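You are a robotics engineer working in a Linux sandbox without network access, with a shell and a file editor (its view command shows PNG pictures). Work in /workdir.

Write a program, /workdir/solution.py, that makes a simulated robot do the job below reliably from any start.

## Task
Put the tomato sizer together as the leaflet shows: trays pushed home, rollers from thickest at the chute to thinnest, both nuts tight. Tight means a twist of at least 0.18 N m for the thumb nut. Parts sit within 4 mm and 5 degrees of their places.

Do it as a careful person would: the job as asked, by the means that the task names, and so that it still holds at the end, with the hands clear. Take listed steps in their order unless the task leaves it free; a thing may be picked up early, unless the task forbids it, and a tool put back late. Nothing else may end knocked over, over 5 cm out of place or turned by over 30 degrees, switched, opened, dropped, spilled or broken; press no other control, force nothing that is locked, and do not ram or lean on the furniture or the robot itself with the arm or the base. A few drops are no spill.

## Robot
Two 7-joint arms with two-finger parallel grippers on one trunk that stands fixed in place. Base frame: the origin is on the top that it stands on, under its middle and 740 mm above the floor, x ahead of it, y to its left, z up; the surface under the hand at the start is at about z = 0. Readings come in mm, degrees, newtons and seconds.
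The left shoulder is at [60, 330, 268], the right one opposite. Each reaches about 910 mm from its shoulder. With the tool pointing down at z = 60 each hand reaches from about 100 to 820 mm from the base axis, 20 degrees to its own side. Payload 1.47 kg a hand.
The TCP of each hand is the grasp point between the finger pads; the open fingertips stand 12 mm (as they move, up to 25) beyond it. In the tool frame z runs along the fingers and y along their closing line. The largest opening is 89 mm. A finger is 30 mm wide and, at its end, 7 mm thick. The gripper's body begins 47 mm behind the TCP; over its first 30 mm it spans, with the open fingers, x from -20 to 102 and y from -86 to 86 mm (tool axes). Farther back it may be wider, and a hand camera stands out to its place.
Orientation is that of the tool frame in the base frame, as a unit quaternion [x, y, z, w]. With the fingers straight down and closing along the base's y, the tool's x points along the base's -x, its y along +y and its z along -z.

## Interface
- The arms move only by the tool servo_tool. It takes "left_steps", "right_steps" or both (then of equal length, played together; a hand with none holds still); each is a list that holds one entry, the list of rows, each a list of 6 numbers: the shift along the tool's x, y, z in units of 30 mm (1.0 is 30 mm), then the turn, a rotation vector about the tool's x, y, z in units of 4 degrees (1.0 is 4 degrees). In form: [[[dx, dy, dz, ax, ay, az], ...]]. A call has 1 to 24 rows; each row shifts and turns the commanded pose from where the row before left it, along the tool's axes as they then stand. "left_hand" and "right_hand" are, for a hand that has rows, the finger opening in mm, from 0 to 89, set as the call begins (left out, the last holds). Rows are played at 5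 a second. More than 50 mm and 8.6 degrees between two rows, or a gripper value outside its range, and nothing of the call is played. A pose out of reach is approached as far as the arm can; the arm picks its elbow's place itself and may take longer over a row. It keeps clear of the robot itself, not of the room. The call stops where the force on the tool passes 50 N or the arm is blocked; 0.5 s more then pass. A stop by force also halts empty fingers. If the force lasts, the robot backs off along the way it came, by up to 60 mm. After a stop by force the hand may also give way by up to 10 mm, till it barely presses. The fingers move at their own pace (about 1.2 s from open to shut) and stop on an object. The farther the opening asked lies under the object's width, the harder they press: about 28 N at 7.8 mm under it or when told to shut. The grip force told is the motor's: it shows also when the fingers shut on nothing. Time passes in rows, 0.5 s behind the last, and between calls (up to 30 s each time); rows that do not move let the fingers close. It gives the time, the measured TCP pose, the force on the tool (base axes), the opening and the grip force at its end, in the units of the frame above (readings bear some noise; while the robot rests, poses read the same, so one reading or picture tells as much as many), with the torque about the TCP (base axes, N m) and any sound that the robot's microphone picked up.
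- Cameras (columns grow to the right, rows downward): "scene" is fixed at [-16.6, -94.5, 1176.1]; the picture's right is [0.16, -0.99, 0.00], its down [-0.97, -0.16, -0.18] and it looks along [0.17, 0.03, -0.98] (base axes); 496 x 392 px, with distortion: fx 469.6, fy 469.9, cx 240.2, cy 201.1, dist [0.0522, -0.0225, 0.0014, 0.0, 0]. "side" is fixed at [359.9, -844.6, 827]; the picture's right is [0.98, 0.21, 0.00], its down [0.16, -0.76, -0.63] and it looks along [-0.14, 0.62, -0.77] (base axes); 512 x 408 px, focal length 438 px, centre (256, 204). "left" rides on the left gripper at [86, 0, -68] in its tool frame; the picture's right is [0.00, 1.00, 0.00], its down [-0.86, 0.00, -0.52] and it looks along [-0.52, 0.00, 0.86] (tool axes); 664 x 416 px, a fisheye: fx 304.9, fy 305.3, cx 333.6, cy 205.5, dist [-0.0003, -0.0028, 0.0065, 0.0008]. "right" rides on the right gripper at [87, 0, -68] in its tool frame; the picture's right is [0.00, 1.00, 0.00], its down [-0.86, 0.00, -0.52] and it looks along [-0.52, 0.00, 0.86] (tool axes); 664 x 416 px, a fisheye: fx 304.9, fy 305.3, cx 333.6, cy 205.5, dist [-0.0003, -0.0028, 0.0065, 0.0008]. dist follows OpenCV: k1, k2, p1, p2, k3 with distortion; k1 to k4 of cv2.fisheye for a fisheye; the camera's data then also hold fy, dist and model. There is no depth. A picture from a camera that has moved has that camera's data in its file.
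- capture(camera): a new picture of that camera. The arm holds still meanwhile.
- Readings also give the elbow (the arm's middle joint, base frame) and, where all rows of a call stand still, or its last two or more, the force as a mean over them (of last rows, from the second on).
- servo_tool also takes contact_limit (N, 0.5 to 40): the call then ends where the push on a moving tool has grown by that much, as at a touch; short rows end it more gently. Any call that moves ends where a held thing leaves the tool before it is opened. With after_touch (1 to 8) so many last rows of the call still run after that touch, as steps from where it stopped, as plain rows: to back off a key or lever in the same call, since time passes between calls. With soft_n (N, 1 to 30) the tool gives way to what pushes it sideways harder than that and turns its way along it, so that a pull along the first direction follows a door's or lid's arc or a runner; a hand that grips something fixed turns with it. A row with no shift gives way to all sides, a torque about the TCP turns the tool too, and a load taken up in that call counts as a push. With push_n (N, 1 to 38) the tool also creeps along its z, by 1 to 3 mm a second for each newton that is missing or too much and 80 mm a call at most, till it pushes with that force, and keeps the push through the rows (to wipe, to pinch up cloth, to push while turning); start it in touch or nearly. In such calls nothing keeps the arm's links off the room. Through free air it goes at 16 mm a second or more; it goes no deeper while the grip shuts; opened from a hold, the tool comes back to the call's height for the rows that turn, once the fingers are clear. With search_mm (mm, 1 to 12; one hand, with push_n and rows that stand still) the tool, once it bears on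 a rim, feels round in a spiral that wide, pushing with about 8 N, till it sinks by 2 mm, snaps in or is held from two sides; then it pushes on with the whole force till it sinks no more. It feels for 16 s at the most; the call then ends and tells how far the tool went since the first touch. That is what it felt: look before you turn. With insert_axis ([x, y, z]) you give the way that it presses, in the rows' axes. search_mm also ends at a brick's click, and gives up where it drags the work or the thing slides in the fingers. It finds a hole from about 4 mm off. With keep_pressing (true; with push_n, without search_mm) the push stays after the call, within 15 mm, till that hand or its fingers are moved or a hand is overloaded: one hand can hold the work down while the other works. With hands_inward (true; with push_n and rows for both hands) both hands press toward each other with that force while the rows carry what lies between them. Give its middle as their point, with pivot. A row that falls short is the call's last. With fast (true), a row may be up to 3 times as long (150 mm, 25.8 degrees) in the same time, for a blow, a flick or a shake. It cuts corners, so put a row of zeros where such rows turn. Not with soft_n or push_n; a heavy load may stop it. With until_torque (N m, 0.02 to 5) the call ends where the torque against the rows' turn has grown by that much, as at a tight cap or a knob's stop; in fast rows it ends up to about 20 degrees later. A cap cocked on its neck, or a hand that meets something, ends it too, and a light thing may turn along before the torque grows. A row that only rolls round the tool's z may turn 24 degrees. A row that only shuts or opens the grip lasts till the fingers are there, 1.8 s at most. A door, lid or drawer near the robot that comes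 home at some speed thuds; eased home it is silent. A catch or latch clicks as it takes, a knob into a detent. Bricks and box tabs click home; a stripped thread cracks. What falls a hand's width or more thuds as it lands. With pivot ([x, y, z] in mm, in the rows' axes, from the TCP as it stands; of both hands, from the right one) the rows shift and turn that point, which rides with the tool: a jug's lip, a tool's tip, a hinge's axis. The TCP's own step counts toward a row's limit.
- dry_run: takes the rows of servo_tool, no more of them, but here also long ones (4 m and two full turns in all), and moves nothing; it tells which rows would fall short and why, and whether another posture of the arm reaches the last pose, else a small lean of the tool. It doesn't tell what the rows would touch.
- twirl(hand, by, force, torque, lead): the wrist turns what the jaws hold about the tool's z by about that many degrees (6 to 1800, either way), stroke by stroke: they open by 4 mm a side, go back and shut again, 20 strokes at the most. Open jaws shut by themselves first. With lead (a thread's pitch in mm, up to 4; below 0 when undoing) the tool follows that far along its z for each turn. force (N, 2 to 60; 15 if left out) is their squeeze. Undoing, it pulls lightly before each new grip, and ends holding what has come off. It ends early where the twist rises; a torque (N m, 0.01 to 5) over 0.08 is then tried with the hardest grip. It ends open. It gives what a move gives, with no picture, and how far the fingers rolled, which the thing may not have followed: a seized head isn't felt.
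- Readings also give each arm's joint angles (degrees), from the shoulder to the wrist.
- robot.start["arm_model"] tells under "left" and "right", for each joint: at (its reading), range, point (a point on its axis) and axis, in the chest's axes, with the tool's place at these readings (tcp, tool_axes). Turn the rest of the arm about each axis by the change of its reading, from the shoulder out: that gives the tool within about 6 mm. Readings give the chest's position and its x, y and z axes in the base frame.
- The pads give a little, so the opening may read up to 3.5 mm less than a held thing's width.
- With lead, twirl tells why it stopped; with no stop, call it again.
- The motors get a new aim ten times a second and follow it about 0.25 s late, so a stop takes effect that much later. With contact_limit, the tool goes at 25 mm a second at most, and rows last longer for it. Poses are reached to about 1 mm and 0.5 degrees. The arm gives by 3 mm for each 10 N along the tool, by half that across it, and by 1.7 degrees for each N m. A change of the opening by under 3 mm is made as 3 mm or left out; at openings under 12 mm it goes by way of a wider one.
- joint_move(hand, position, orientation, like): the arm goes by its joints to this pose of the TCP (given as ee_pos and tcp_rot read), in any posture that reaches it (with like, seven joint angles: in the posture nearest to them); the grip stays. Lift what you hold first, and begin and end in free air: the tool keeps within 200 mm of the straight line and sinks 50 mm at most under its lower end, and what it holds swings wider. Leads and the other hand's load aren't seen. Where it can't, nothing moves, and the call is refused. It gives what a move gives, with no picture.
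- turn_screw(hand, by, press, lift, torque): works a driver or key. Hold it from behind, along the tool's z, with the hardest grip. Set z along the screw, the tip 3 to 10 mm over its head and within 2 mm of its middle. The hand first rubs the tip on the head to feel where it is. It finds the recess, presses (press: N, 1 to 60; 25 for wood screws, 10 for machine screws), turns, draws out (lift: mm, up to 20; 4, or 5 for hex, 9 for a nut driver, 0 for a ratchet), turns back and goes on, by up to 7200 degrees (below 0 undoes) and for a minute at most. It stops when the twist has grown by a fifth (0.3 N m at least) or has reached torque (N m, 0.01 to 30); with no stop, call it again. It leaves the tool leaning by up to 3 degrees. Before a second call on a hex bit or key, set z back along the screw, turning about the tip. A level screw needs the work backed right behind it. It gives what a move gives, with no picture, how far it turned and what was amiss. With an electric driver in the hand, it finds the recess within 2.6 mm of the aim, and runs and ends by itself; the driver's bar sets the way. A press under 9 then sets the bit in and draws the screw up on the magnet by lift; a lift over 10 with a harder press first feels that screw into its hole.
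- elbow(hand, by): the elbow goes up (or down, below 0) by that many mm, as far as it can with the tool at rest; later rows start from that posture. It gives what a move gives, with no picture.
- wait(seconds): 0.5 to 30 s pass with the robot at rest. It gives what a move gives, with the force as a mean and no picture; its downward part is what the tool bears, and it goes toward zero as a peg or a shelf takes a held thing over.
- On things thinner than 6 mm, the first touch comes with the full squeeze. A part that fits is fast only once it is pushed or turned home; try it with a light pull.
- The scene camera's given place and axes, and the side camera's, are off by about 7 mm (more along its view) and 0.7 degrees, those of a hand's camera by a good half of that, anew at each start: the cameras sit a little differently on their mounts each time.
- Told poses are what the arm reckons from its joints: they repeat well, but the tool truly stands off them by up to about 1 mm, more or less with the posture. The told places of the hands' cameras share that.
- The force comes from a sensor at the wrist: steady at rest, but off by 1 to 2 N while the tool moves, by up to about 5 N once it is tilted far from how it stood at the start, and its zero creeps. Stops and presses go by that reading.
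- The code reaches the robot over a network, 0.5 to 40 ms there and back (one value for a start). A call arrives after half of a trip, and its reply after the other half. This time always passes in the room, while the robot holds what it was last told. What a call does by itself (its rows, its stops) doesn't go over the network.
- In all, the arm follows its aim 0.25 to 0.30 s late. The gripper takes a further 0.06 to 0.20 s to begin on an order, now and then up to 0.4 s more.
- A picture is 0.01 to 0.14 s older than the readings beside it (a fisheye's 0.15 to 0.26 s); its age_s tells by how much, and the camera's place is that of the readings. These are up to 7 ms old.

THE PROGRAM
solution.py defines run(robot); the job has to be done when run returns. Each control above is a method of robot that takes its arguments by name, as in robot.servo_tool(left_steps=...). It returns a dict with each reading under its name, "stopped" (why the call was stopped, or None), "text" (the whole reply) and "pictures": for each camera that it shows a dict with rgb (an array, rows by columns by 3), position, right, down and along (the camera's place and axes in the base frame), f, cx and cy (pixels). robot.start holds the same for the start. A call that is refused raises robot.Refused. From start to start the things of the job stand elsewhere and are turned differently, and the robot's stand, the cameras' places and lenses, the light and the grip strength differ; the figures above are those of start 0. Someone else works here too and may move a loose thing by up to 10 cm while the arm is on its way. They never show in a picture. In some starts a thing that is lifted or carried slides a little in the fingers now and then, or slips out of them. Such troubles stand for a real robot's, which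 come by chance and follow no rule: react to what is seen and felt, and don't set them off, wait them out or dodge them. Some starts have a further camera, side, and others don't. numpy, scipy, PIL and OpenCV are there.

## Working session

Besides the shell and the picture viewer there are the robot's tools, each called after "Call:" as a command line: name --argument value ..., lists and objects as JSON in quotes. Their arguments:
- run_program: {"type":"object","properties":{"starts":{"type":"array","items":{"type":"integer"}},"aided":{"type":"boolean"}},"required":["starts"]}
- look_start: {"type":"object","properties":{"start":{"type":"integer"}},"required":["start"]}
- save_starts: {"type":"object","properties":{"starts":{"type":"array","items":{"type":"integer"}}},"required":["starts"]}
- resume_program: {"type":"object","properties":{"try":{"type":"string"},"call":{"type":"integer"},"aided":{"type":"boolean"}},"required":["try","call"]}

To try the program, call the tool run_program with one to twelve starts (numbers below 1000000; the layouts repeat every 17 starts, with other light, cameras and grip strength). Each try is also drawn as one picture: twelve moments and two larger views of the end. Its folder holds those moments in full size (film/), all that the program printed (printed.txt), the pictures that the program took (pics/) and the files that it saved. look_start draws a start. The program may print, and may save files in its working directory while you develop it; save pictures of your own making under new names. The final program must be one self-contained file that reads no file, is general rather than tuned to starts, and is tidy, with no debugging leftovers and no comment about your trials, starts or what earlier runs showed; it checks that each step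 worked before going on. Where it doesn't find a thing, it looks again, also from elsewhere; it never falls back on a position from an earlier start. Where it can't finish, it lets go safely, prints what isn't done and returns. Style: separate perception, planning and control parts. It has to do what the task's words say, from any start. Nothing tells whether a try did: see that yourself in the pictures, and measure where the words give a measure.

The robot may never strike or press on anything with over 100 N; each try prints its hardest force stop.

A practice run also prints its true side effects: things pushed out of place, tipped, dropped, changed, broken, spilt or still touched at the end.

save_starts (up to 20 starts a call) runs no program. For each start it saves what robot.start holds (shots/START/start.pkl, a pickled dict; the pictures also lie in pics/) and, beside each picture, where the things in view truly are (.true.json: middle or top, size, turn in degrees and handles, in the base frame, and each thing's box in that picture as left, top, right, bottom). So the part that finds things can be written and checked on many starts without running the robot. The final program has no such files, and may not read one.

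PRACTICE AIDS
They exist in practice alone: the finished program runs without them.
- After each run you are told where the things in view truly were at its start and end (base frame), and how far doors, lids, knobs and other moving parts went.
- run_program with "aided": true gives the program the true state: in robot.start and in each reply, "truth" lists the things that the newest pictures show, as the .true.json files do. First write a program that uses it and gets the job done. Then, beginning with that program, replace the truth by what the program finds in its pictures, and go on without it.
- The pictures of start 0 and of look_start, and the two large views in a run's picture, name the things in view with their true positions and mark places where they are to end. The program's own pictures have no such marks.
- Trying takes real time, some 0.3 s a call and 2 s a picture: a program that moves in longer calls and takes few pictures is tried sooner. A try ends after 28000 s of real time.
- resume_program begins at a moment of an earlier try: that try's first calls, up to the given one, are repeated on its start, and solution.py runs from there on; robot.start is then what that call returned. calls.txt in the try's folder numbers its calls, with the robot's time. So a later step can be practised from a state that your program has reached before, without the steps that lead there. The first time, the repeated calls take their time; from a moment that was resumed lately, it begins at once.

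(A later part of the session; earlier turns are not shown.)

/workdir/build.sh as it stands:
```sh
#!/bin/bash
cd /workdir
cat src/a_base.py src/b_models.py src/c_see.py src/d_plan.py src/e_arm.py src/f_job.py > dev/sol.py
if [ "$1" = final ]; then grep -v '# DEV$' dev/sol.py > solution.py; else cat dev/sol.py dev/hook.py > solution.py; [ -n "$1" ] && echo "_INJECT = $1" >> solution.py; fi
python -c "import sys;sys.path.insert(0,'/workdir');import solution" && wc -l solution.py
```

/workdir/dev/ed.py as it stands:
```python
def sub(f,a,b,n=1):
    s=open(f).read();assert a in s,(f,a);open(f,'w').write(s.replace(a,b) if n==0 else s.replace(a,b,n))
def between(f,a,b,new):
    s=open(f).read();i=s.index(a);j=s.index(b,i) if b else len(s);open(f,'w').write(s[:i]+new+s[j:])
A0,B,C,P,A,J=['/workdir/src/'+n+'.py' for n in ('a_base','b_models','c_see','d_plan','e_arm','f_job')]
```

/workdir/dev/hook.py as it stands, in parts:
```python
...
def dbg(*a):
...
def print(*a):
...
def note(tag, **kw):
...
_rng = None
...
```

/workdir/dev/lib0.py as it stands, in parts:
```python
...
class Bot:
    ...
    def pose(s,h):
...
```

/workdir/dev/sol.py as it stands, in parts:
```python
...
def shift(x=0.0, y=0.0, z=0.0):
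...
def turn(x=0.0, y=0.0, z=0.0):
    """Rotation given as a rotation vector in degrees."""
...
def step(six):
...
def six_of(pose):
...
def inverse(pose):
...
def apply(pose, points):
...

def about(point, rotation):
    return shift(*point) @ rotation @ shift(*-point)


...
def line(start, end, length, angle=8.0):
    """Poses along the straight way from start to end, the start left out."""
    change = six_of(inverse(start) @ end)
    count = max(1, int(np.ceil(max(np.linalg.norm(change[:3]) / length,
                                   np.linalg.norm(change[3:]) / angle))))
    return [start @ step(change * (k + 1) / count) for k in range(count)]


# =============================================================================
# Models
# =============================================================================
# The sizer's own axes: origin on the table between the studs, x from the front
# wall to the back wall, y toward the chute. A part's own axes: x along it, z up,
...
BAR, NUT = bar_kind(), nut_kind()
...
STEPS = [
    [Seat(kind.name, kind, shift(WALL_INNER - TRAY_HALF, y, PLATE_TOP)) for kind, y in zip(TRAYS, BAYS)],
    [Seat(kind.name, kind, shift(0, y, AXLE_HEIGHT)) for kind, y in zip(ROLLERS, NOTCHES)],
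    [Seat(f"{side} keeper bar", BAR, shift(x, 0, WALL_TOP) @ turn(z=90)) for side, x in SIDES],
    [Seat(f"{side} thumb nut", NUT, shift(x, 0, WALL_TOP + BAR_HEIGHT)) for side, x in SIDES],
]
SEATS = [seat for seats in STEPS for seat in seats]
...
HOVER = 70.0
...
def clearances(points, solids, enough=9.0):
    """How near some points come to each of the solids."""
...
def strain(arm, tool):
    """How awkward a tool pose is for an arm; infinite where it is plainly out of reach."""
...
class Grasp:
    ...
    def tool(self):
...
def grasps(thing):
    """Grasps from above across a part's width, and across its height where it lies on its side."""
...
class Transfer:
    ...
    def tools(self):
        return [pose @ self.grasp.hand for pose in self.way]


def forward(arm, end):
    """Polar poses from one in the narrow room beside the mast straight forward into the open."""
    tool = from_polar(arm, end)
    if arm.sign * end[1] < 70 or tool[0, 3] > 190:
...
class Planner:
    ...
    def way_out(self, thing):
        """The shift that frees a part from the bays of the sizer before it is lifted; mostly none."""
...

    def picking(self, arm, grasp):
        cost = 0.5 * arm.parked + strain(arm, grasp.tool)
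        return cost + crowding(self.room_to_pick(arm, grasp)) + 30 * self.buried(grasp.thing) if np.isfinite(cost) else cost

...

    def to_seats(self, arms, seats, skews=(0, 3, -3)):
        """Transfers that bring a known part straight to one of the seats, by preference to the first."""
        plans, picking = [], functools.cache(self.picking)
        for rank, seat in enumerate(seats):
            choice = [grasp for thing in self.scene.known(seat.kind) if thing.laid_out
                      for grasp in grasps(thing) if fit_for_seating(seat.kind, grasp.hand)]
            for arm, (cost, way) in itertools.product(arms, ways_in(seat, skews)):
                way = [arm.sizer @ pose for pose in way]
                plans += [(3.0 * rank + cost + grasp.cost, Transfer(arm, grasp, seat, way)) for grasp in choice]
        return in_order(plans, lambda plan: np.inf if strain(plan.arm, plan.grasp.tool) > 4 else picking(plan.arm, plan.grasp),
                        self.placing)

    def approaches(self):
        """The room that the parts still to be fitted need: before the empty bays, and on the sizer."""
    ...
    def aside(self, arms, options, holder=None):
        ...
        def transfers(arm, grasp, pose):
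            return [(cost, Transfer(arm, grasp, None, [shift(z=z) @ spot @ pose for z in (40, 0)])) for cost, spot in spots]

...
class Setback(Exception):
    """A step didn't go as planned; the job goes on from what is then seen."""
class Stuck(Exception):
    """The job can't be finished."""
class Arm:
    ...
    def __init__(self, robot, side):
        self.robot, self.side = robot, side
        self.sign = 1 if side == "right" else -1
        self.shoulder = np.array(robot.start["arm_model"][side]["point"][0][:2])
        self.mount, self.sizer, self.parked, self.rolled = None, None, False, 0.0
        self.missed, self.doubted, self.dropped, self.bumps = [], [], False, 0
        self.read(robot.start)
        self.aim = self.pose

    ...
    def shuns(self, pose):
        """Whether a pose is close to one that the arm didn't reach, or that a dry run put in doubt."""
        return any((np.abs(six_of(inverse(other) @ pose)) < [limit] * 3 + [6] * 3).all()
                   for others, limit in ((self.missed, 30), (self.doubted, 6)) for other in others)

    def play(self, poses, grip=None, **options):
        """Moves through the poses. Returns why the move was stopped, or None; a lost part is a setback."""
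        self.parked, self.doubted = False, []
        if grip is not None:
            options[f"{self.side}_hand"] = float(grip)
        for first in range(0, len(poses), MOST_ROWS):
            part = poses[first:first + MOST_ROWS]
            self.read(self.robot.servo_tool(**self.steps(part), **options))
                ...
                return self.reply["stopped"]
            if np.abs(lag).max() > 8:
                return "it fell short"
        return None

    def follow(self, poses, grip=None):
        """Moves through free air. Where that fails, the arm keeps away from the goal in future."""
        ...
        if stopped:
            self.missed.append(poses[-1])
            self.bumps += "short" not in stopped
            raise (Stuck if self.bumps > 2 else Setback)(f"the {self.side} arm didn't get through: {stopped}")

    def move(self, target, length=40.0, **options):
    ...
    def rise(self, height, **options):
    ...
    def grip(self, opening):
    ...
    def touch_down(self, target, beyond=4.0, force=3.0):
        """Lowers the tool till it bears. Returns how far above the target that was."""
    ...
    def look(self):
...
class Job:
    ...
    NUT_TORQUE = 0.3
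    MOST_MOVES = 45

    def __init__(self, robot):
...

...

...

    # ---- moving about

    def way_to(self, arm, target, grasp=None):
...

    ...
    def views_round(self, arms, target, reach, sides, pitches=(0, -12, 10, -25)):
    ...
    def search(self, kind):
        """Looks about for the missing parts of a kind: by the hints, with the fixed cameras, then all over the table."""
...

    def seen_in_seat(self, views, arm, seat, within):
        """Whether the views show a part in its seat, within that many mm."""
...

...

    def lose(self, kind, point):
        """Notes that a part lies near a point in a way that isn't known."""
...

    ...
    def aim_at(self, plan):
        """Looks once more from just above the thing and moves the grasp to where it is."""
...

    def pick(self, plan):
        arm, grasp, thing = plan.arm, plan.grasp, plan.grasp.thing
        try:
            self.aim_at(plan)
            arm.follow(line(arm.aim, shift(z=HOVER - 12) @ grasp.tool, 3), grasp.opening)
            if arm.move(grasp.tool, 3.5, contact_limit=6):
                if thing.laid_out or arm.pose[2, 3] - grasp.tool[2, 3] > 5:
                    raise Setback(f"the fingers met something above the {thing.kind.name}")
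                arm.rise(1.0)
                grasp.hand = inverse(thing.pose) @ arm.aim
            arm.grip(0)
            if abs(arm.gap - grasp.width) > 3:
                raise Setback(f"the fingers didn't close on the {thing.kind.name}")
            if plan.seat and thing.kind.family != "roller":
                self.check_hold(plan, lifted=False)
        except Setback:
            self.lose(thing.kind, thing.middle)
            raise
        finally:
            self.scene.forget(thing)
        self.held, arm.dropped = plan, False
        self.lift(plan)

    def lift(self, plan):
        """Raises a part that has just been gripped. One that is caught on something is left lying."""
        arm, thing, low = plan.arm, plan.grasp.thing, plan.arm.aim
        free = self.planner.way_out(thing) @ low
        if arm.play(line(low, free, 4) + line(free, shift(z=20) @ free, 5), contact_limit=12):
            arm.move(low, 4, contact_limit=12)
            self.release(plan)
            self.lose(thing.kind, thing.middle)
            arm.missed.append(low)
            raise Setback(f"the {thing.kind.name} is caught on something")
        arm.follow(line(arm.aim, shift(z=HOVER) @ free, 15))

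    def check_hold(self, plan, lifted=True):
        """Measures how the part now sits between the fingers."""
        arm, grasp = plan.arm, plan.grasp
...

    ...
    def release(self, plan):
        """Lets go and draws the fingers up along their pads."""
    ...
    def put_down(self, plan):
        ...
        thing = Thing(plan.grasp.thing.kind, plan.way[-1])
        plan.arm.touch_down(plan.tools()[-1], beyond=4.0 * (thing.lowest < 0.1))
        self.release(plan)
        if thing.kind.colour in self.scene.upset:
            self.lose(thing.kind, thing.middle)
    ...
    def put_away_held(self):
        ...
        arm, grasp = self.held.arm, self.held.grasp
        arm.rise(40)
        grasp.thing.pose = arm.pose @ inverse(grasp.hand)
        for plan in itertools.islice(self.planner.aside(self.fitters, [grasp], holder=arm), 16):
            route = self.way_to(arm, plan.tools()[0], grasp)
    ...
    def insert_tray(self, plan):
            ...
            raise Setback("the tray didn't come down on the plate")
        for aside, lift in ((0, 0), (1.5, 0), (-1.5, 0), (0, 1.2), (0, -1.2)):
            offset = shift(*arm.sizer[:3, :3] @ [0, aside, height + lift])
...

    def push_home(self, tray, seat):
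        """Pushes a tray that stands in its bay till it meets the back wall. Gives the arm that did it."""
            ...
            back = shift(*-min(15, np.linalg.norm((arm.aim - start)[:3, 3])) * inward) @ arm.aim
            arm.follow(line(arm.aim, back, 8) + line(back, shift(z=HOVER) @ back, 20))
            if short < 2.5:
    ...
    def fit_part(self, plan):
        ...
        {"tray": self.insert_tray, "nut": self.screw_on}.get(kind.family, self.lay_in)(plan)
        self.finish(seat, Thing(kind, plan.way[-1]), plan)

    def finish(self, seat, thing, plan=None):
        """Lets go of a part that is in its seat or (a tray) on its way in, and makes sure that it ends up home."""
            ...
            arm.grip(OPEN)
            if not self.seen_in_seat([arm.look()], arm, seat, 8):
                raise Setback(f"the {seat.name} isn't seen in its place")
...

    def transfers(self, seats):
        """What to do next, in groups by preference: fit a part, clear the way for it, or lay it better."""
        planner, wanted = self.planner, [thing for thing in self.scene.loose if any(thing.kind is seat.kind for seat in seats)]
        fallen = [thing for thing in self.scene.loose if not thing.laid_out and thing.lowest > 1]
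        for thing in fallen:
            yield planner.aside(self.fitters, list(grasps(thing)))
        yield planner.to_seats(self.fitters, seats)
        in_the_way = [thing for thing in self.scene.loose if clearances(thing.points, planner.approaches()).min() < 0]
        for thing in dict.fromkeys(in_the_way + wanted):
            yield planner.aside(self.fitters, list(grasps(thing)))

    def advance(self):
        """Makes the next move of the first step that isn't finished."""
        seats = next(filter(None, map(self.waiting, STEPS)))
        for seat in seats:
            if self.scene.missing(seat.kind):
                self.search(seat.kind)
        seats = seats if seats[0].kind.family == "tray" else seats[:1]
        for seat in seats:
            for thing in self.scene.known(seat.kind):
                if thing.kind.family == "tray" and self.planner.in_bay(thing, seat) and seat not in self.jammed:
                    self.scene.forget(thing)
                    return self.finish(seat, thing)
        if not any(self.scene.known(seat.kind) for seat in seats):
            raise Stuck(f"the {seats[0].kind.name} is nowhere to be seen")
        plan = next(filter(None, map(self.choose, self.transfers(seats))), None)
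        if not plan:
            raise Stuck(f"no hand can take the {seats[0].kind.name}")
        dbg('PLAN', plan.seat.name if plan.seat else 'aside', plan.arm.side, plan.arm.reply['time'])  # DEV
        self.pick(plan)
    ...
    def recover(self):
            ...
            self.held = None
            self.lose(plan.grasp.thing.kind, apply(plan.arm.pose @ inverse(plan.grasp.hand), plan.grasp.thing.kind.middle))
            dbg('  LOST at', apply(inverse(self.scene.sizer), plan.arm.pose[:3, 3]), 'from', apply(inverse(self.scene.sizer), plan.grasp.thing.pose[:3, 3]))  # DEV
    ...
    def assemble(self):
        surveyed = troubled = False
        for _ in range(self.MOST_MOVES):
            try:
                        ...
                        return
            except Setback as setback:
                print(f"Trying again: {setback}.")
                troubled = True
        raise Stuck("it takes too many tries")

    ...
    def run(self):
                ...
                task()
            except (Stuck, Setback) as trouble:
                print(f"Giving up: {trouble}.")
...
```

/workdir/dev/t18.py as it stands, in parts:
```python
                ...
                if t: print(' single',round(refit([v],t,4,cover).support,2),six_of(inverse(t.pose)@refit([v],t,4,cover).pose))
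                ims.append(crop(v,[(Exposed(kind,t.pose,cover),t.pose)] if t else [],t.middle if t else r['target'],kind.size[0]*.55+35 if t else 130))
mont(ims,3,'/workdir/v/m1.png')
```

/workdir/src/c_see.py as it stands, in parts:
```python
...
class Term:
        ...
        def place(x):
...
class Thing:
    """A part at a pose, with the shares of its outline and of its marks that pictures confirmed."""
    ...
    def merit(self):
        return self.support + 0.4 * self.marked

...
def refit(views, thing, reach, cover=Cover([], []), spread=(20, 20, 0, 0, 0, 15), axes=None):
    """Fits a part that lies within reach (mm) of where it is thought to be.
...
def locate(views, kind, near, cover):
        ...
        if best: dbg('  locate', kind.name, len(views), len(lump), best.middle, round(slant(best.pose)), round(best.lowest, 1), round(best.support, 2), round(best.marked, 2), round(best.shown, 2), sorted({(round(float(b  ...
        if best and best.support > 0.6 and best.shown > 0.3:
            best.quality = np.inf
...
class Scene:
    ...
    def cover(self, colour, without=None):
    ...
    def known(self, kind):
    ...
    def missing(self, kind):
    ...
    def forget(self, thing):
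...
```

View /workdir/v/m1.png

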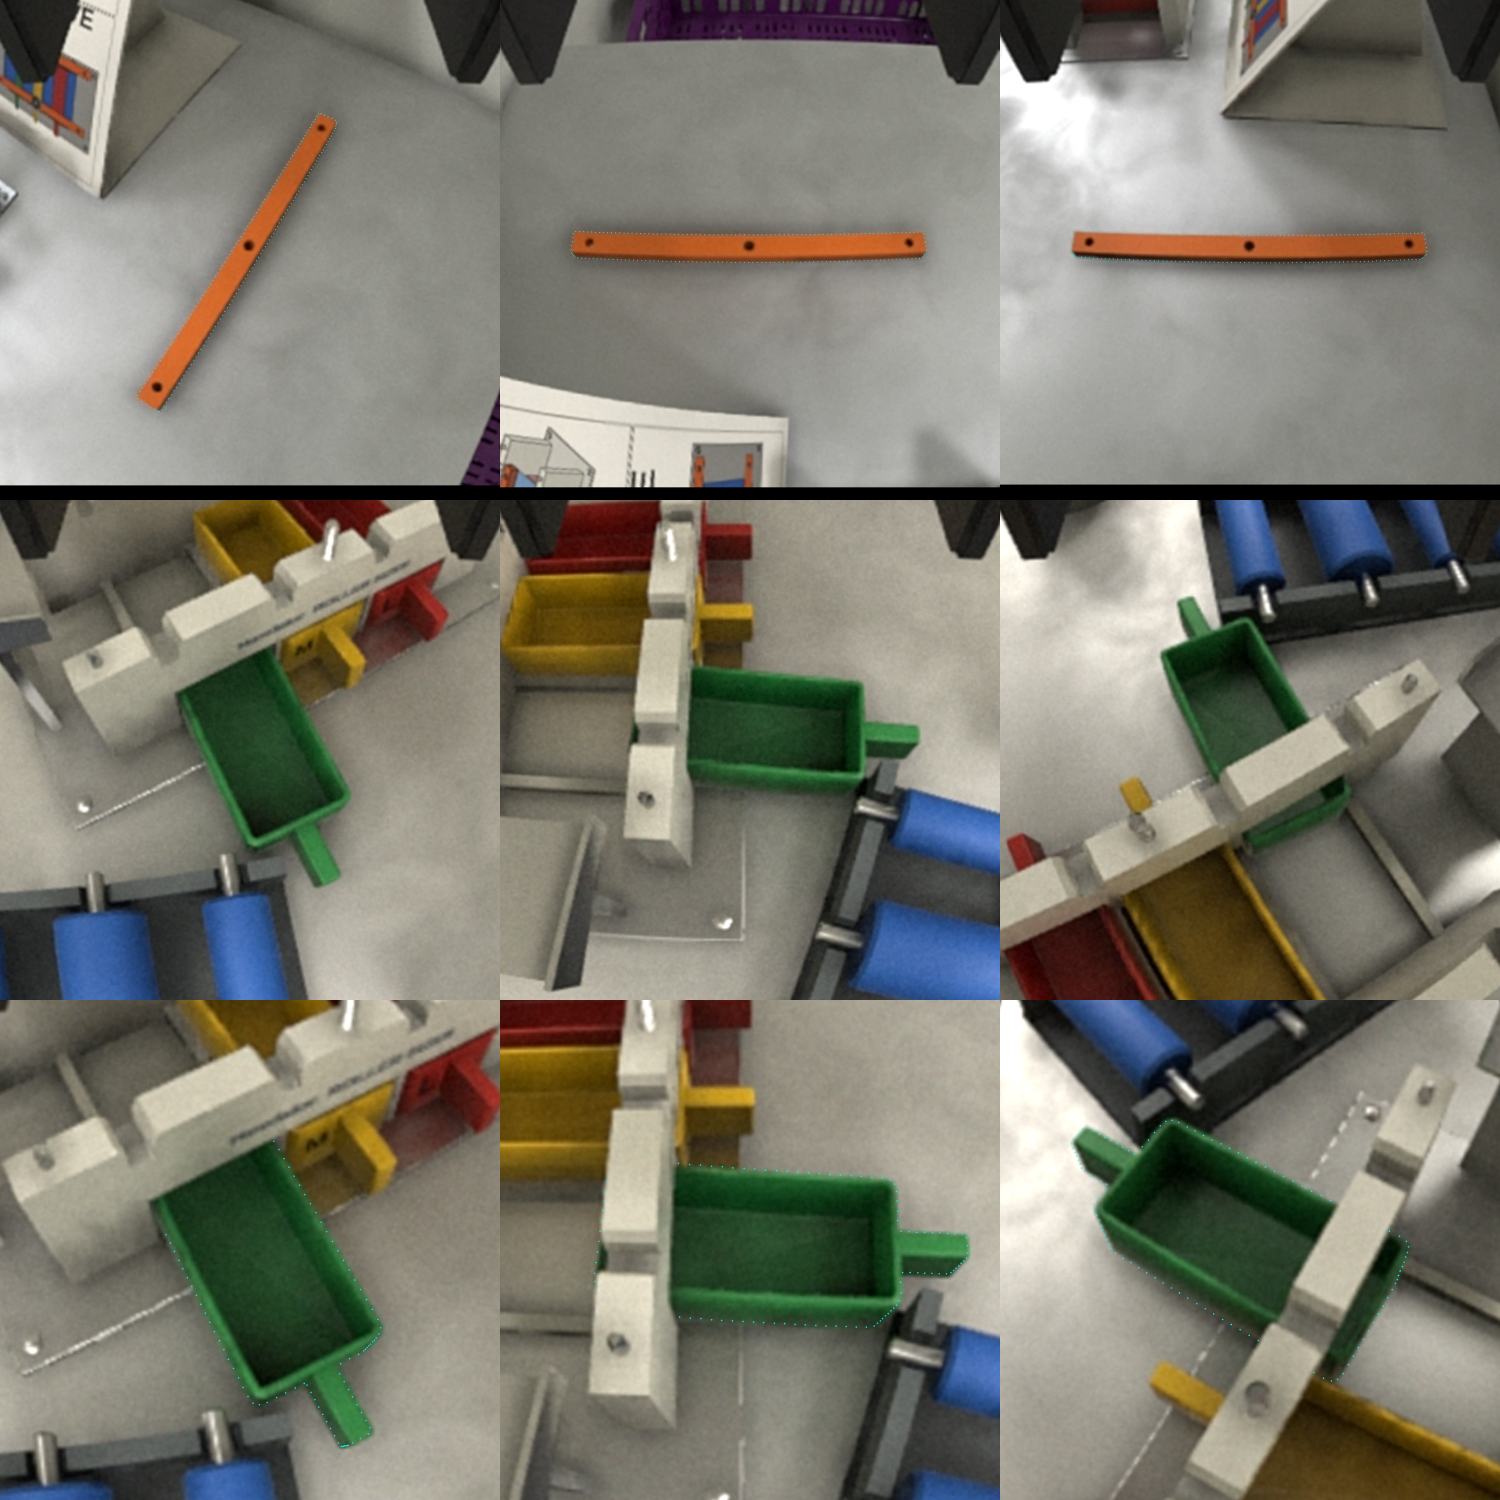

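```bash
cd /workdir/dev && cat > e5.py <<'EOF'
from ed import *
sub(A0,'''    return [start @ step(change * (k + 1) / count) for k in range(count)]
''','''    return [start @ step(change * (k + 1) / count) for k in range(count)]


def path(corners, length):
    """Poses along the straight ways from corner to corner, the first left out."""
    return [pose for start, end in zip(corners, corners[1:]) for pose in line(start, end, length)]
''')
sub(C,"        return self.support + 0.4 * self.marked","        return self.support + (0.8 if self.kind is BAR else 0.4) * self.marked")
sub(C,"if best and best.support > 0.6 and best.shown > 0.3:","if best and best.support > 0.5 and best.shown > 0.3:")
sub(P,'''    def picking(self, arm, grasp):''','''    def locked(self, seat):
        """Whether a fitted part can't leave its seat: a tight nut, and what lies under another fitted part."""
        fitted = self.scene.fitted
        return seat.kind is NUT or clearances(fitted[seat].points + [0, 0, 8], [
            thing.solid for other, thing in fitted.items() if other is not seat]).min() < 0

    def picking(self, arm, grasp):''')
sub(P,"None, [shift(z=z) @ spot @ pose for z in (40, 0)]))","None, [shift(z=z) @ spot @ pose for z in (90 if holder else 40, 0)]))")
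between(J,'    def seen_in_seat(','    def lose(','''    def seen_in_seat(self, views, arm, seat):
        """Whether the views show a part in its seat. All but the trays are either home or far from it."""
        scene, home = self.scene, Thing(seat.kind, arm.sizer @ seat.home)
        thing = refit(views, home, 4, scene.cover(seat.kind.colour, scene.fitted.get(seat)), (3, 3, 2, 1, 1, 2))
        error = np.linalg.norm(thing.ends - home.ends, axis=1).max()
        dbg('  confirm' if len(views) == 1 else '  review', seat.name, six_of(inverse(home.pose) @ thing.pose), round(error, 1), round(thing.support, 2), round(thing.shown, 2))  # DEV
        return thing.support > 0.45 and error < (4 if seat.kind.family == "tray" and len(views) > 1 else 8)

    def review(self):
        """Looks at the sizer from three sides and sets right which seats count as filled."""
        scene, due = self.scene, self.due()
        arm = min(self.fitters, key=lambda arm: np.linalg.norm(arm.shoulder - scene.sizer[:2, 3]))
        views = self.views_round([arm], apply(arm.sizer, [-20, 0, 50]), 280, ((0, 20, -20), (-60, -80, -40), (60, 80, 40)))
        note('review', side=arm.side, mount=arm.mount, sizer=arm.sizer, scene=scene, views=len(views))  # DEV
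        for seat in reversed(SEATS) if len(views) > 1 else ():
            if seat in scene.fitted:
                if not self.planner.locked(seat) and not self.seen_in_seat(views, arm, seat):
                    print(f"The {seat.name} is out of its place.")
                    self.lose(seat.kind, scene.fitted.pop(seat).middle)
            elif seat in due and seat.kind.family in ("roller", "bar") and scene.missing(seat.kind):
                if self.seen_in_seat(views, arm, seat):
                    scene.fitted[seat] = Thing(seat.kind, arm.sizer @ seat.home)

''')
sub(J,"self.seen_in_seat([arm.look()], arm, seat, 8)","self.seen_in_seat([arm.look()], arm, seat)")
sub(J,'''    # ---- moving about
''','''    def due(self):
        """The empty seats of the first step that isn't finished."""
        return next(filter(None, map(self.waiting, STEPS)), [])

    # ---- moving about
''')
between(J,'    def pick(self, plan):','    def check_hold(','''    def pick(self, plan):
        arm, grasp, thing = plan.arm, plan.grasp, plan.grasp.thing
        try:
            self.aim_at(plan)
            arm.follow(line(arm.aim, shift(z=HOVER - 12) @ grasp.tool, 3), grasp.opening)
            if arm.move(grasp.tool, 3.5, contact_limit=6):
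                if thing.laid_out or arm.pose[2, 3] - grasp.tool[2, 3] > 5:
                    raise Setback(f"the fingers don't get down to the {thing.kind.name}")
                arm.rise(1.0)
                grasp.hand = inverse(thing.pose) @ arm.aim
            arm.grip(0)
            if abs(arm.gap - grasp.width) > 3:
                raise Setback(f"the fingers didn't close on the {thing.kind.name}")
            if plan.seat and thing.kind.family != "roller":
                self.check_hold(plan, lifted=False)
        except Setback:
            self.lose(thing.kind, thing.middle)
            arm.failed.append(grasp.tool)
            raise
        finally:
            self.scene.forget(thing)
        self.held, arm.dropped = plan, False
        self.lift(plan, thing)

    def lift(self, plan, thing):
        """Raises the held part from where it lies. One that is caught on something is left there."""
        arm, low = plan.arm, plan.arm.aim
        free = self.planner.way_out(thing) @ low
        if arm.play(path([low, free, shift(z=20) @ free], 5), contact_limit=12):
            arm.move(low, 4, contact_limit=12)
            self.lose(thing.kind, thing.middle)
            arm.failed.append(low)
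            self.release(plan)
            raise Setback(f"the {thing.kind.name} is caught on something")
        arm.follow(line(arm.aim, shift(z=HOVER) @ free, 15))

''')
sub(J,'''        plan.arm.touch_down(plan.tools()[-1], beyond=4.0 * (thing.lowest < 0.1))
        self.release(plan)
        if thing.kind.colour in self.scene.upset:''','''        height = plan.arm.touch_down(plan.tools()[-1], beyond=4.0 * (thing.lowest < 0.1))
        self.release(plan)
        if thing.kind.colour in self.scene.upset or height > 4:''')
sub(J,'''        arm.rise(40)
        grasp.thing.pose = arm.pose @ inverse(grasp.hand)
''','''        self.lift(self.held, self.held.thing())
        grasp.thing.pose = self.held.thing().pose
''')
sub(P,'''        return [pose @ self.grasp.hand for pose in self.way]
''','''        return [pose @ self.grasp.hand for pose in self.way]

    def thing(self):
        """The part where the arm now holds it."""
        return Thing(self.grasp.thing.kind, self.arm.pose @ inverse(self.grasp.hand))
''')
between(J,'        for aside, lift in ((0, 0), (1.5, 0)','    def push_home(','''        for aside, lift in ((0, 0), (1.2, 0), (-1.2, 0), (0, 1.2), (0, -1.2)):
            way = [shift(*arm.sizer[:3, :3] @ [0, aside, height + lift]) @ tool for tool in (low, *inward)]
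            arm.move(way[0], 4)
            if not arm.play(path(way, 3), contact_limit=9):
                return
            dbg('  tray blocked', six_of(inverse(inward[-1]) @ arm.pose), arm.force)  # DEV
            passed = [tool for tool in way[1:] if (arm.pose - tool)[:3, 3] @ arm.sizer[:3, 0] > 0]
            if arm.play(path([arm.aim, *passed[::-1], way[0]], 3), contact_limit=20):
                break
        raise Setback("the tray doesn't go into its bay")

''')
sub(J,"self.finish(seat, Thing(kind, plan.way[-1]), plan)","self.finish(seat, plan.thing(), plan)")
between(J,'    def transfers(self, seats):','        seats = seats if seats[0]','''    def transfers(self, seats):
        """What to do next, in groups by preference: fit a part, clear the way for it, or lay it better."""
        planner, arms, loose = self.planner, self.fitters, self.scene.loose

        def aside(things):
            return (planner.aside(arms, list(grasps(thing))) for thing in things)

        in_the_way = [thing for thing in loose if clearances(thing.points, planner.approaches()).min() < 0]
        yield from aside(thing for thing in loose if not thing.laid_out and thing.lowest > 1)
        yield planner.to_seats(arms, seats, skews=(0, 3, -3))
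        yield from aside(thing for thing in in_the_way if thing.lowest < 5)
        if seats[0].kind.family == "tray":
            yield planner.to_seats(arms, seats, skews=(6, -6, 9, -9))
        yield from aside(thing for thing in in_the_way if thing.lowest >= 5)
        yield from aside(thing for thing in loose if any(thing.kind is seat.kind for seat in seats))

    def advance(self):
        """Makes the next move of the first step that isn't finished."""
        seats = self.due()
        for seat in seats:
            if self.scene.missing(seat.kind):
                self.search(seat.kind)
''')
sub(P,"def to_seats(self, arms, seats, skews=(0, 3, -3)):","def to_seats(self, arms, seats, skews):")
sub(J,'''        if not any(self.scene.known(seat.kind) for seat in seats):
            raise Stuck(f"the {seats[0].kind.name} is nowhere to be seen")
        plan = next(filter(None, map(self.choose, self.transfers(seats))), None)
        if not plan:
            raise Stuck(f"no hand can take the {seats[0].kind.name}")
''','''        wanted = [thing for seat in seats for thing in self.scene.known(seat.kind)]
        if not wanted:
            raise Stuck(f"the {seats[0].kind.name} is nowhere to be seen")
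        plan = next(filter(None, map(self.choose, self.transfers(seats))), None)
        if not plan:
            for thing in wanted:
                self.scene.forget(thing)
                self.lose(thing.kind, thing.middle)
            raise Setback(f"no hand can take the {wanted[0].kind.name}")
''')
sub(J,"self.lose(plan.grasp.thing.kind, apply(plan.arm.pose @ inverse(plan.grasp.hand), plan.grasp.thing.kind.middle))","self.lose(plan.grasp.thing.kind, plan.thing().middle)")
sub(J,'''        surveyed = troubled = False
        for _ in range(self.MOST_MOVES):''','''        surveyed, troubled, setbacks = False, False, collections.Counter()
        for _ in range(self.MOST_MOVES):''')
sub(J,'''                print(f"Trying again: {setback}.")
                troubled = True
''','''                setbacks[len(self.scene.fitted)] += 1
                if max(setbacks.values()) > self.MOST_SETBACKS:
                    raise
                print(f"Trying again: {setback}.")
                troubled = True
''')
sub(J,"    MOST_MOVES = 45\n","    MOST_MOVES, MOST_SETBACKS = 60, 9\n")
# poses at which a grasp failed cost more
sub(A,"self.missed, self.doubted, self.dropped, self.bumps = [], [], False, 0","self.missed, self.doubted, self.failed, self.dropped, self.bumps = [], [], [], False, 0")
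sub(A,'''        return any((np.abs(six_of(inverse(other) @ pose)) < [limit] * 3 + [6] * 3).all()
                   for others, limit in ((self.missed, 30), (self.doubted, 6)) for other in others)
''','''        return alike(pose, self.missed, 30) + alike(pose, self.doubted, 6) > 0
''')
sub(A,'''            if np.abs(lag).max() > 8:
                return "it fell short"
''','''            if np.abs(lag).max() > 8:
                self.missed.append(poses[-1])
                return "it fell short"
''')
sub(A,'''            self.missed.append(poses[-1])
            self.bumps += "short" not in stopped
''','''            if "short" not in stopped:
                self.missed.append(poses[-1])
                self.bumps += 1
''')
sub(A0,'''def about(point, rotation):''','''def alike(pose, others, within):
    """How many of some other poses are within that many mm and a few degrees of a pose."""
    return sum((np.abs(six_of(inverse(other) @ pose)) < [within] * 3 + [6] * 3).all() for other in others)


def about(point, rotation):''')
sub(P,"cost = 0.5 * arm.parked + strain(arm, grasp.tool)","cost = 0.5 * arm.parked + strain(arm, grasp.tool) + 3 * alike(grasp.tool, arm.failed, 10)")
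sub(J,'''            arm.follow(line(arm.aim, back, 8) + line(back, shift(z=HOVER) @ back, 20))''','''            arm.follow(line(arm.aim, back, 8) + line(back, shift(z=HOVER) @ back, 20))''')
EOF
python e5.py && cd .. && ./build.sh '{"count":{"nut":2,"roller":1,"bar":1,"tray":1},"span":[0.3,1.0],"p":1,"seed":0}' && grep -n "merit" src/*.py
```

```text
2187 solution.py
src/c_see.py:304:    def merit(self):
src/c_see.py:400:    return max(fits, key=lambda fitted: fitted.merit + 0.05 * (fitted is fits[0]))
src/c_see.py:429:    best = max(fits, key=lambda thing: thing.merit, default=None)
src/c_see.py:495:        _, best = max(fits, key=lambda entry: entry[0] + entry[1].merit, default=(0, None))
src/c_see.py:496:        if best: dbg('  locate', kind.name, len(views), len(lump), best.middle, round(slant(best.pose)), round(best.lowest, 1), round(best.support, 2), round(best.marked, 2), round(best.shown, 2), sorted({(round(float(b + t.merit), 2), round(slant(t.pose))) for b, t in fits})[::-1][:4])  # DEV
src/f_job.py:281:        if abs(arm.gap - grasp.width) > 3 or thing.merit < 0.5 or kind is BAR and thing.marked < 0.35:
```

Call:
run_program --starts '[14,2,5,8]' --aided true

```text
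start 14: the program ran to its end; ended at 142 s after 71 calls; force stops 0; side effects: sizer green is still touched; picture: runs/020_start14/film.png
truly, at the start (base frame, mm): catch tray middle [187.0, -518.0, 17.0], turned -95.0 degrees; catch tray middle [237.0, -699.0, 17.0], turned 57.0 degrees; catch tray middle [219.0, -309.0, 17.0], turned -164.0 degrees; thickest roller middle [182.0, -89.0, 30.0], turned -97.0 degrees; thick roller middle [197.0, 26.0, 30.0], turned -97.0 degrees; thin roller middle [175.0, -146.0, 30.0], turned -97.0 degrees; thinnest roller middle [189.0, -31.0, 30.0], turned -97.0 degrees; keeper bar middle [400.0, -572.0, 6.0], turned -90.0 degrees; keeper bar middle [588.0, -604.0, 6.0], turned -145.0 degrees; thumb nut middle [481.0, 55.0, 9.0], turned 147.0 degrees; thumb nut middle [350.0, 91.0, 9.0], turned 14.0 degrees; leaflet middle [621.0, -260.0, 133.0], turned -89.0 degrees; roller rack middle [186.0, -61.0, 17.0], turned -97.0 degrees
truly, at the end (base frame, mm): catch tray middle [266.0, -202.0, 71.0], turned -87.0 degrees; catch tray middle [237.0, -699.0, 17.0], turned 57.0 degrees; catch tray middle [219.0, -309.0, 17.0], turned -164.0 degrees; thickest roller middle [182.0, -89.0, 30.0], turned -97.0 degrees; thick roller middle [197.0, 26.0, 30.0], turned -97.0 degrees; thin roller middle [175.0, -146.0, 30.0], turned -97.0 degrees; thinnest roller middle [189.0, -31.0, 30.0], turned -97.0 degrees; keeper bar middle [400.0, -572.0, 6.0], turned -90.0 degrees; keeper bar middle [588.0, -604.0, 6.0], turned -145.0 degrees; thumb nut middle [481.0, 55.0, 9.0], turned 147.0 degrees; thumb nut middle [350.0, 91.0, 9.0], turned 14.0 degrees; roller rack middle [186.0, -61.0, 17.0], turned -97.0 degrees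; leaflet middle [621.0, -260.0, 133.0], turned -89.0 degrees; hub flange middle [280.0, 775.0, 25.0], turned -90.0 degrees; guide roller middle [265.0, 360.0, 25.0], turned -90.0 degrees; cover flange middle [420.0, 775.0, 9.0], turned -90.0 degrees
   REFUSED servo_tool row 3 steps farther than a row can; nothing moved
Traceback (most recent call last):
  File "solution.py", line 2151, in run
    _run(log)
    ~~~~^^^^^
  File "solution.py", line 2096, in run
    Job(robot).run()
    ~~~~~~~~~~~~~~^^
  File "solution.py", line 2088, in run
    task()
    ~~~~^^
  File "solution.py", line 2063, in assemble
    self.advance()
    ~~~~~~~~~~~~^^
  File "solution.py", line 2029, in advance
    self.fit_part(plan)
    ~~~~~~~~~~~~~^^^^^^
  File "solution.py", line 1964, in fit_part
    self.carry(plan)
    ~~~~~~~~~~^^^^^^
  File "solution.py", line 1830, in carry
    inject(self, plan, route)  # DEV
    ~~~~~~^^^^^^^^^^^^^^^^^^^
  File "solution.py", line 2183, in inject
    plan.arm.follow([plan.arm.aim @ turn(*_rng.normal(0, 2.5, 3).clip(-4, 4) * (j + 1)) for j in range(3)])
    ~~~~~~~~~~~~~~~^^^^^^^^^^^^^^^^^^^^^^^^^^^^^^^^^^^^^^^^^^^^^^^^^^^^^^^^^^^^^^^^^^^^^^^^^^^^^^^^^^^^^^^^
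  File "solution.py", line 1505, in follow
    stopped = self.play(poses, grip)
  File "solution.py", line 1488, in play
    self.read(self.robot.servo_tool(**self.steps(part), **options))
              ~~~~~~~~~~~~~~~~~~~~~^^^^^^^^^^^^^^^^^^^^^^^^^^^^^^^
  File "solution.py", line 2137, in call
    reply = getattr(self._robot, name)(**kw)
Refused: row 3 steps farther than a row can; nothing moved

start 2: the program ran to its end; ended at 143 s after 73 calls; force stops 0; side effects: sizer green is still touched; picture: runs/020_start2/film.png
truly, at the start (base frame, mm): catch tray middle [201.0, -246.0, 17.0], turned -101.0 degrees; catch tray middle [264.0, -367.0, 17.0], turned -132.0 degrees; catch tray middle [227.0, -96.0, 17.0], turned -99.0 degrees; thickest roller middle [216.0, 242.0, 30.0], turned -105.0 degrees; thick roller middle [245.0, 354.0, 30.0], turned -105.0 degrees; thin roller middle [201.0, 186.0, 30.0], turned -105.0 degrees; thinnest roller middle [230.0, 298.0, 30.0], turned -105.0 degrees; keeper bar middle [405.0, -337.0, 6.0], turned -93.0 degrees; keeper bar middle [446.0, -304.0, 6.0], turned -91.0 degrees; thumb nut middle [587.0, 341.0, 9.0], turned 25.0 degrees; thumb nut middle [557.0, 415.0, 9.0], turned -143.0 degrees; leaflet middle [591.0, 58.0, 133.0], turned -87.0 degrees; roller rack middle [223.0, 270.0, 17.0], turned -105.0 degrees
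truly, at the end (base frame, mm): catch tray middle [316.0, -126.0, 150.0], turned -99.0 degrees; catch tray middle [264.0, -367.0, 17.0], turned -132.0 degrees; catch tray middle [227.0, -96.0, 17.0], turned -99.0 degrees; thickest roller middle [216.0, 242.0, 30.0], turned -105.0 degrees; thick roller middle [245.0, 354.0, 30.0], turned -105.0 degrees; thin roller middle [201.0, 186.0, 30.0], turned -105.0 degrees; thinnest roller middle [230.0, 298.0, 30.0], turned -105.0 degrees; keeper bar middle [405.0, -337.0, 6.0], turned -93.0 degrees; keeper bar middle [446.0, -304.0, 6.0], turned -91.0 degrees; thumb nut middle [587.0, 341.0, 9.0], turned 25.0 degrees; thumb nut middle [557.0, 415.0, 9.0], turned -143.0 degrees; guide roller middle [265.0, 660.0, 25.0], turned -90.0 degrees; guide roller middle [265.0, 590.0, 25.0], turned -90.0 degrees; leaflet middle [591.0, 58.0, 133.0], turned -87.0 degrees; retaining cap middle [345.0, 660.0, 8.0], turned -90.0 degrees; retaining cap middle [345.0, 590.0, 8.0], turned -90.0 degrees
   REFUSED servo_tool row 2 steps farther than a row can; nothing moved
Traceback (most recent call last):
  File "solution.py", line 2151, in run
    _run(log)
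    ~~~~^^^^^
  File "solution.py", line 2096, in run
    Job(robot).run()
    ~~~~~~~~~~~~~~^^
  File "solution.py", line 2088, in run
    task()
    ~~~~^^
  File "solution.py", line 2063, in assemble
    self.advance()
    ~~~~~~~~~~~~^^
  File "solution.py", line 2029, in advance
    self.fit_part(plan)
    ~~~~~~~~~~~~~^^^^^^
  File "solution.py", line 1964, in fit_part
    self.carry(plan)
    ~~~~~~~~~~^^^^^^
  File "solution.py", line 1830, in carry
    inject(self, plan, route)  # DEV
    ~~~~~~^^^^^^^^^^^^^^^^^^^
  File "solution.py", line 2183, in inject
    plan.arm.follow([plan.arm.aim @ turn(*_rng.normal(0, 2.5, 3).clip(-4, 4) * (j + 1)) for j in range(3)])
    ~~~~~~~~~~~~~~~^^^^^^^^^^^^^^^^^^^^^^^^^^^^^^^^^^^^^^^^^^^^^^^^^^^^^^^^^^^^^^^^^^^^^^^^^^^^^^^^^^^^^^^^
  File "solution.py", line 1505, in follow
    stopped = self.play(poses, grip)
  File "solution.py", line 1488, in play
    self.read(self.robot.servo_tool(**self.steps(part), **options))
              ~~~~~~~~~~~~~~~~~~~~~^^^^^^^^^^^^^^^^^^^^^^^^^^^^^^^
  File "solution.py", line 2137, in call
    reply = getattr(self._robot, name)(**kw)
Refused: row 2 steps farther than a row can; nothing moved

start 5: the program ran to its end; ended at 815 s after 423 calls; force stops 0; side effects: none; picture: runs/020_start5/film.png
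truly, at the start (base frame, mm): catch tray middle [198.0, -286.0, 17.0], turned -112.0 degrees; catch tray middle [400.0, -244.0, 17.0], turned -117.0 degrees; catch tray middle [171.0, -119.0, 17.0], turned 143.0 degrees; thickest roller middle [281.0, 317.0, 30.0], turned -65.0 degrees; thick roller middle [231.0, 422.0, 30.0], turned -65.0 degrees; thin roller middle [305.0, 264.0, 30.0], turned -65.0 degrees; thinnest roller middle [256.0, 369.0, 30.0], turned -65.0 degrees; keeper bar middle [338.0, -413.0, 6.0], turned -11.0 degrees; keeper bar middle [524.0, -348.0, 6.0], turned -93.0 degrees; thumb nut middle [531.0, 285.0, 9.0], turned -97.0 degrees; thumb nut middle [457.0, 387.0, 9.0], turned -148.0 degrees; roller rack middle [269.0, 342.0, 17.0], turned -65.0 degrees; leaflet middle [606.0, 23.0, 133.0], turned -90.0 degrees; retaining cap middle [345.0, 590.0, 8.0], turned -90.0 degrees; guide roller middle [265.0, 590.0, 25.0], turned -90.0 degrees; peel plate middle [425.0, 625.0, 36.0], turned -90.0 degrees
truly, at the end (base frame, mm): catch tray middle [377.0, 102.0, 21.0], turned -90.0 degrees; catch tray middle [377.0, 45.0, 21.0], turned -90.0 degrees; catch tray middle [377.0, -14.0, 21.0], turned -90.0 degrees; thickest roller middle [400.0, 148.0, 82.0], turned 92.0 degrees; thick roller middle [231.0, 422.0, 30.0], turned -65.0 degrees; thin roller middle [305.0, 264.0, 30.0], turned -65.0 degrees; thinnest roller middle [256.0, 369.0, 30.0], turned -65.0 degrees; keeper bar middle [338.0, -413.0, 6.0], turned -11.0 degrees; keeper bar middle [524.0, -348.0, 6.0], turned -93.0 degrees; thumb nut middle [531.0, 285.0, 9.0], turned -97.0 degrees; thumb nut middle [457.0, 387.0, 9.0], turned -148.0 degrees; guide roller middle [265.0, 660.0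, 25.0], turned -90.0 degrees; guide roller middle [265.0, 590.0, 25.0], turned -90.0 degrees; retaining cap middle [345.0, 660.0, 8.0], turned -90.0 degrees; retaining cap middle [345.0, 590.0, 8.0], turned -90.0 degrees; peel plate middle [425.0, 625.0, 36.0], turned -90.0 degrees
Trying again: dropped on purpose.
Trying again: dropped on purpose.
Giving up: the thickest roller is nowhere to be seen.
Not done: thickest roller, thick roller, thin roller, thinnest roller, back keeper bar, front keeper bar, back thumb nut, front thumb nut.

start 8: the program ran to its end; ended at 151 s after 77 calls; force stops 0; side effects: sizer green is still touched; picture: runs/020_start8/film.png
truly, at the start (base frame, mm): catch tray middle [251.0, -298.0, 17.0], turned 91.0 degrees; catch tray middle [303.0, -431.0, 17.0], turned 81.0 degrees; catch tray middle [134.0, -47.0, 17.0], turned -144.0 degrees; thickest roller middle [336.0, 296.0, 30.0], turned -85.0 degrees; thick roller middle [326.0, 411.0, 30.0], turned -85.0 degrees; thin roller middle [341.0, 238.0, 30.0], turned -85.0 degrees; thinnest roller middle [331.0, 353.0, 30.0], turned -85.0 degrees; keeper bar middle [403.0, -318.0, 6.0], turned -92.0 degrees; keeper bar middle [547.0, -344.0, 6.0], turned 147.0 degrees; thumb nut middle [457.0, 203.0, 9.0], turned 172.0 degrees; thumb nut middle [455.0, 437.0, 9.0], turned 145.0 degrees; leaflet middle [624.0, -2.0, 133.0], turned -92.0 degrees; roller rack middle [334.0, 324.0, 17.0], turned -85.0 degrees
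truly, at the end (base frame, mm): catch tray middle [328.0, -54.0, 150.0], turned -141.0 degrees; catch tray middle [303.0, -431.0, 17.0], turned 81.0 degrees; catch tray middle [134.0, -47.0, 17.0], turned -144.0 degrees; thickest roller middle [336.0, 296.0, 30.0], turned -85.0 degrees; thick roller middle [326.0, 411.0, 30.0], turned -85.0 degrees; thin roller middle [341.0, 238.0, 30.0], turned -85.0 degrees; thinnest roller middle [331.0, 353.0, 30.0], turned -85.0 degrees; keeper bar middle [403.0, -318.0, 6.0], turned -92.0 degrees; keeper bar middle [547.0, -344.0, 6.0], turned 147.0 degrees; thumb nut middle [457.0, 203.0, 9.0], turned 172.0 degrees; thumb nut middle [455.0, 437.0, 9.0], turned 145.0 degrees; leaflet middle [624.0, -2.0, 133.0], turned -92.0 degrees; guide roller middle [265.0, 610.0, 25.0], turned -90.0 degrees; guide roller middle [265.0, 540.0, 25.0], turned -90.0 degrees; retaining cap middle [345.0, 610.0, 8.0], turned -90.0 degrees; retaining cap middle [345.0, 540.0, 8.0], turned -90.0 degrees
   REFUSED servo_tool row 3 steps farther than a row can; nothing moved
Traceback (most recent call last):
  File "solution.py", line 2151, in run
    _run(log)
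    ~~~~^^^^^
  File "solution.py", line 2096, in run
    Job(robot).run()
    ~~~~~~~~~~~~~~^^
  File "solution.py", line 2088, in run
    task()
    ~~~~^^
  File "solution.py", line 2063, in assemble
    self.advance()
    ~~~~~~~~~~~~^^
  File "solution.py", line 2029, in advance
    self.fit_part(plan)
    ~~~~~~~~~~~~~^^^^^^
  File "solution.py", line 1964, in fit_part
    self.carry(plan)
    ~~~~~~~~~~^^^^^^
  File "solution.py", line 1830, in carry
    inject(self, plan, route)  # DEV
    ~~~~~~^^^^^^^^^^^^^^^^^^^
  File "solution.py", line 2183, in inject
    plan.arm.follow([plan.arm.aim @ turn(*_rng.normal(0, 2.5, 3).clip(-4, 4) * (j + 1)) for j in range(3)])
    ~~~~~~~~~~~~~~~^^^^^^^^^^^^^^^^^^^^^^^^^^^^^^^^^^^^^^^^^^^^^^^^^^^^^^^^^^^^^^^^^^^^^^^^^^^^^^^^^^^^^^^^
  File "solution.py", line 1505, in follow
    stopped = self.play(poses, grip)
  File "solution.py", line 1488, in play
    self.read(self.robot.servo_tool(**self.steps(part), **options))
              ~~~~~~~~~~~~~~~~~~~~~^^^^^^^^^^^^^^^^^^^^^^^^^^^^^^^
  File "solution.py", line 2137, in call
    reply = getattr(self._robot, name)(**kw)
Refused: row 3 steps farther than a row can; nothing moved
```

```bash
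cd /workdir/dev && python - <<'EOF'
from ed import *
sub('/workdir/dev/hook.py',"plan.arm.follow([plan.arm.aim @ turn(*_rng.normal(0, 2.5, 3).clip(-4, 4) * (j + 1)) for j in range(3)])","plan.arm.follow(line(plan.arm.aim, plan.arm.aim @ turn(*_rng.normal(0, 6, 3).clip(-10, 10)), 20))")
sub(J,"            except Setback as setback:\n                setbacks","            except (Setback, self.robot.Refused) as setback:\n                setbacks")
sub(J,"except (Stuck, Setback) as trouble:","except (Stuck, Setback, self.robot.Refused) as trouble:")
EOF
grep -v '  try' ../runs/020_start5/dbg.txt | cut -c1-180 | grep -v 'hold\|refit\|push\|confirm' | head -60
```

```text
calibrate right 3 [400.3  44.2   0.1   0.    0.   -0.1] 0.88 #25
calibrate left 3 [400.   44.6   0.3   0.    0.    0. ] 0.9 #42
known 10 True 4 #59
lead red tray [ 168.8 -118.3    0. ] #59
PLAN yellow tray right 137.7 #68
Trying again: dropped on purpose. #81
  LOST at [ -16.7 -209.4  169.9] from [  12.5 -295.9   -0.3] #81
  TRUTH yellow tray [([-202, -330, 17], 0), ([3, -180, 25], 90), ([-229, -163, 17], 0)] #87
lead yellow tray [ 408.1 -172.     0. ] #87
  locate yellow tray 3 4318 [ 416.4 -132.2   25. ] 90 0.0 0.53 0.36 1.0 [(0.76, 90), (0.62, 180), (0.62, 90), (0.6, 90)] #102
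PLAN green tray right 204.8 #105
  tray height -1.0 #121
PLAN red tray right 273.5 #140
  tray height -0.9 #157
PLAN aside right 329.0 #173
lead yellow tray [ 360.2 -235.5    0. ] #184
  locate yellow tray 3 4771 [ 356.5 -220.1   17. ] 0 -0.0 0.95 0.96 1.0 [(1.42, 0), (1.18, 0), (0.88, 180), (0.83, 180)] #199
PLAN yellow tray right 377.8 #201
  tray height -0.2 #217
PLAN thickest roller left 436.6 #234
Trying again: dropped on purpose. #244
  LOST at [  0.6  85.  154.1] from [-118.3  272.2   29.7] #244
  TRUTH thickest roller [([0, 103, 82], 146)] #251
  review thickest roller [-1.5 -2.   0.4 -0.   0.1  1.7] 3.6 0.06 1.0 #267
  review red tray [-0.4 -0.4 -2.   0.3 -0.4 -0. ] 2.5 0.88 1.0 #267
  review yellow tray [-0.6  0.6 -1.4 -0.5 -0.3  0.1] 1.9 0.75 1.0 #267
  review green tray [-0.5 -0.7 -2.4 -0.4  0.2 -0. ] 2.7 0.63 1.0 #267
lead thickest roller [399.5 132.4   0. ] #267
  locate thickest roller 3 4413 [408.5 155.8  67.7] 24 32.1 0.32 0.5 1.0 [(0.52, 24)] #282
lead thickest roller [263.1 431.3   0. ] #282
lead thickest roller [400.   44.6   0. ] #301
  locate thickest roller 3 3803 [401.9 161.6  68.2] 24 32.8 0.32 0.5 1.0 [(0.52, 24)] #316
lead thickest roller [472.5 135.8   0. ] #316
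  locate thickest roller 3 4717 [394.7 156.4  66.3] 27 29.3 0.29 0.5 1.0 [(0.49, 27)] #336
  locate thickest roller 3 122 [382.5 151.2  74.5] 13 45.5 0.32 0.5 1.0 [(0.52, 13)] #336
lead thickest roller [193.4 394.6   0. ] #336
lead thickest roller [315.7 281.9   0. ] #398
  locate thickest roller 3 923 [398.4 127.7  54.7] 49 5.2 0.47 0.5 1.0 [(0.67, 49)] #416
Giving up: the thickest roller is nowhere to be seen. #439
Not done: thickest roller, thick roller, thin roller, thinnest roller, back keeper bar, front keeper bar, back thumb nut, front thumb nut. #440
```

```bash
cd /workdir/dev && sed -i 's/kind.size\[0\]\*.55+35 if t else 130/kind.size[0]*.55+35 if t else 110/' t18.py && python t18.py 020_start5:101 020_start5:281
```

```text
  locate yellow tray 3 4318 [ 416.4  -132.19   25.  ] 90 0.0 0.53 0.36 1.0 [(0.76, 90), (0.62, 180), (0.62, 90), (0.6, 90)]
 single 0.52 [-0.86  0.   -1.39  0.    1.36  0.  ]
 single 0.53 [ 0.72  0.   -0.36 -0.   -1.32 -0.  ]
 single 0.68 [ 0.14  0.   -0.49 -0.   -0.23 -0.  ]
  locate thickest roller 3 4413 [408.46 155.83  67.69] 24 32.1 0.32 0.5 1.0 [(0.52, 24)]
```

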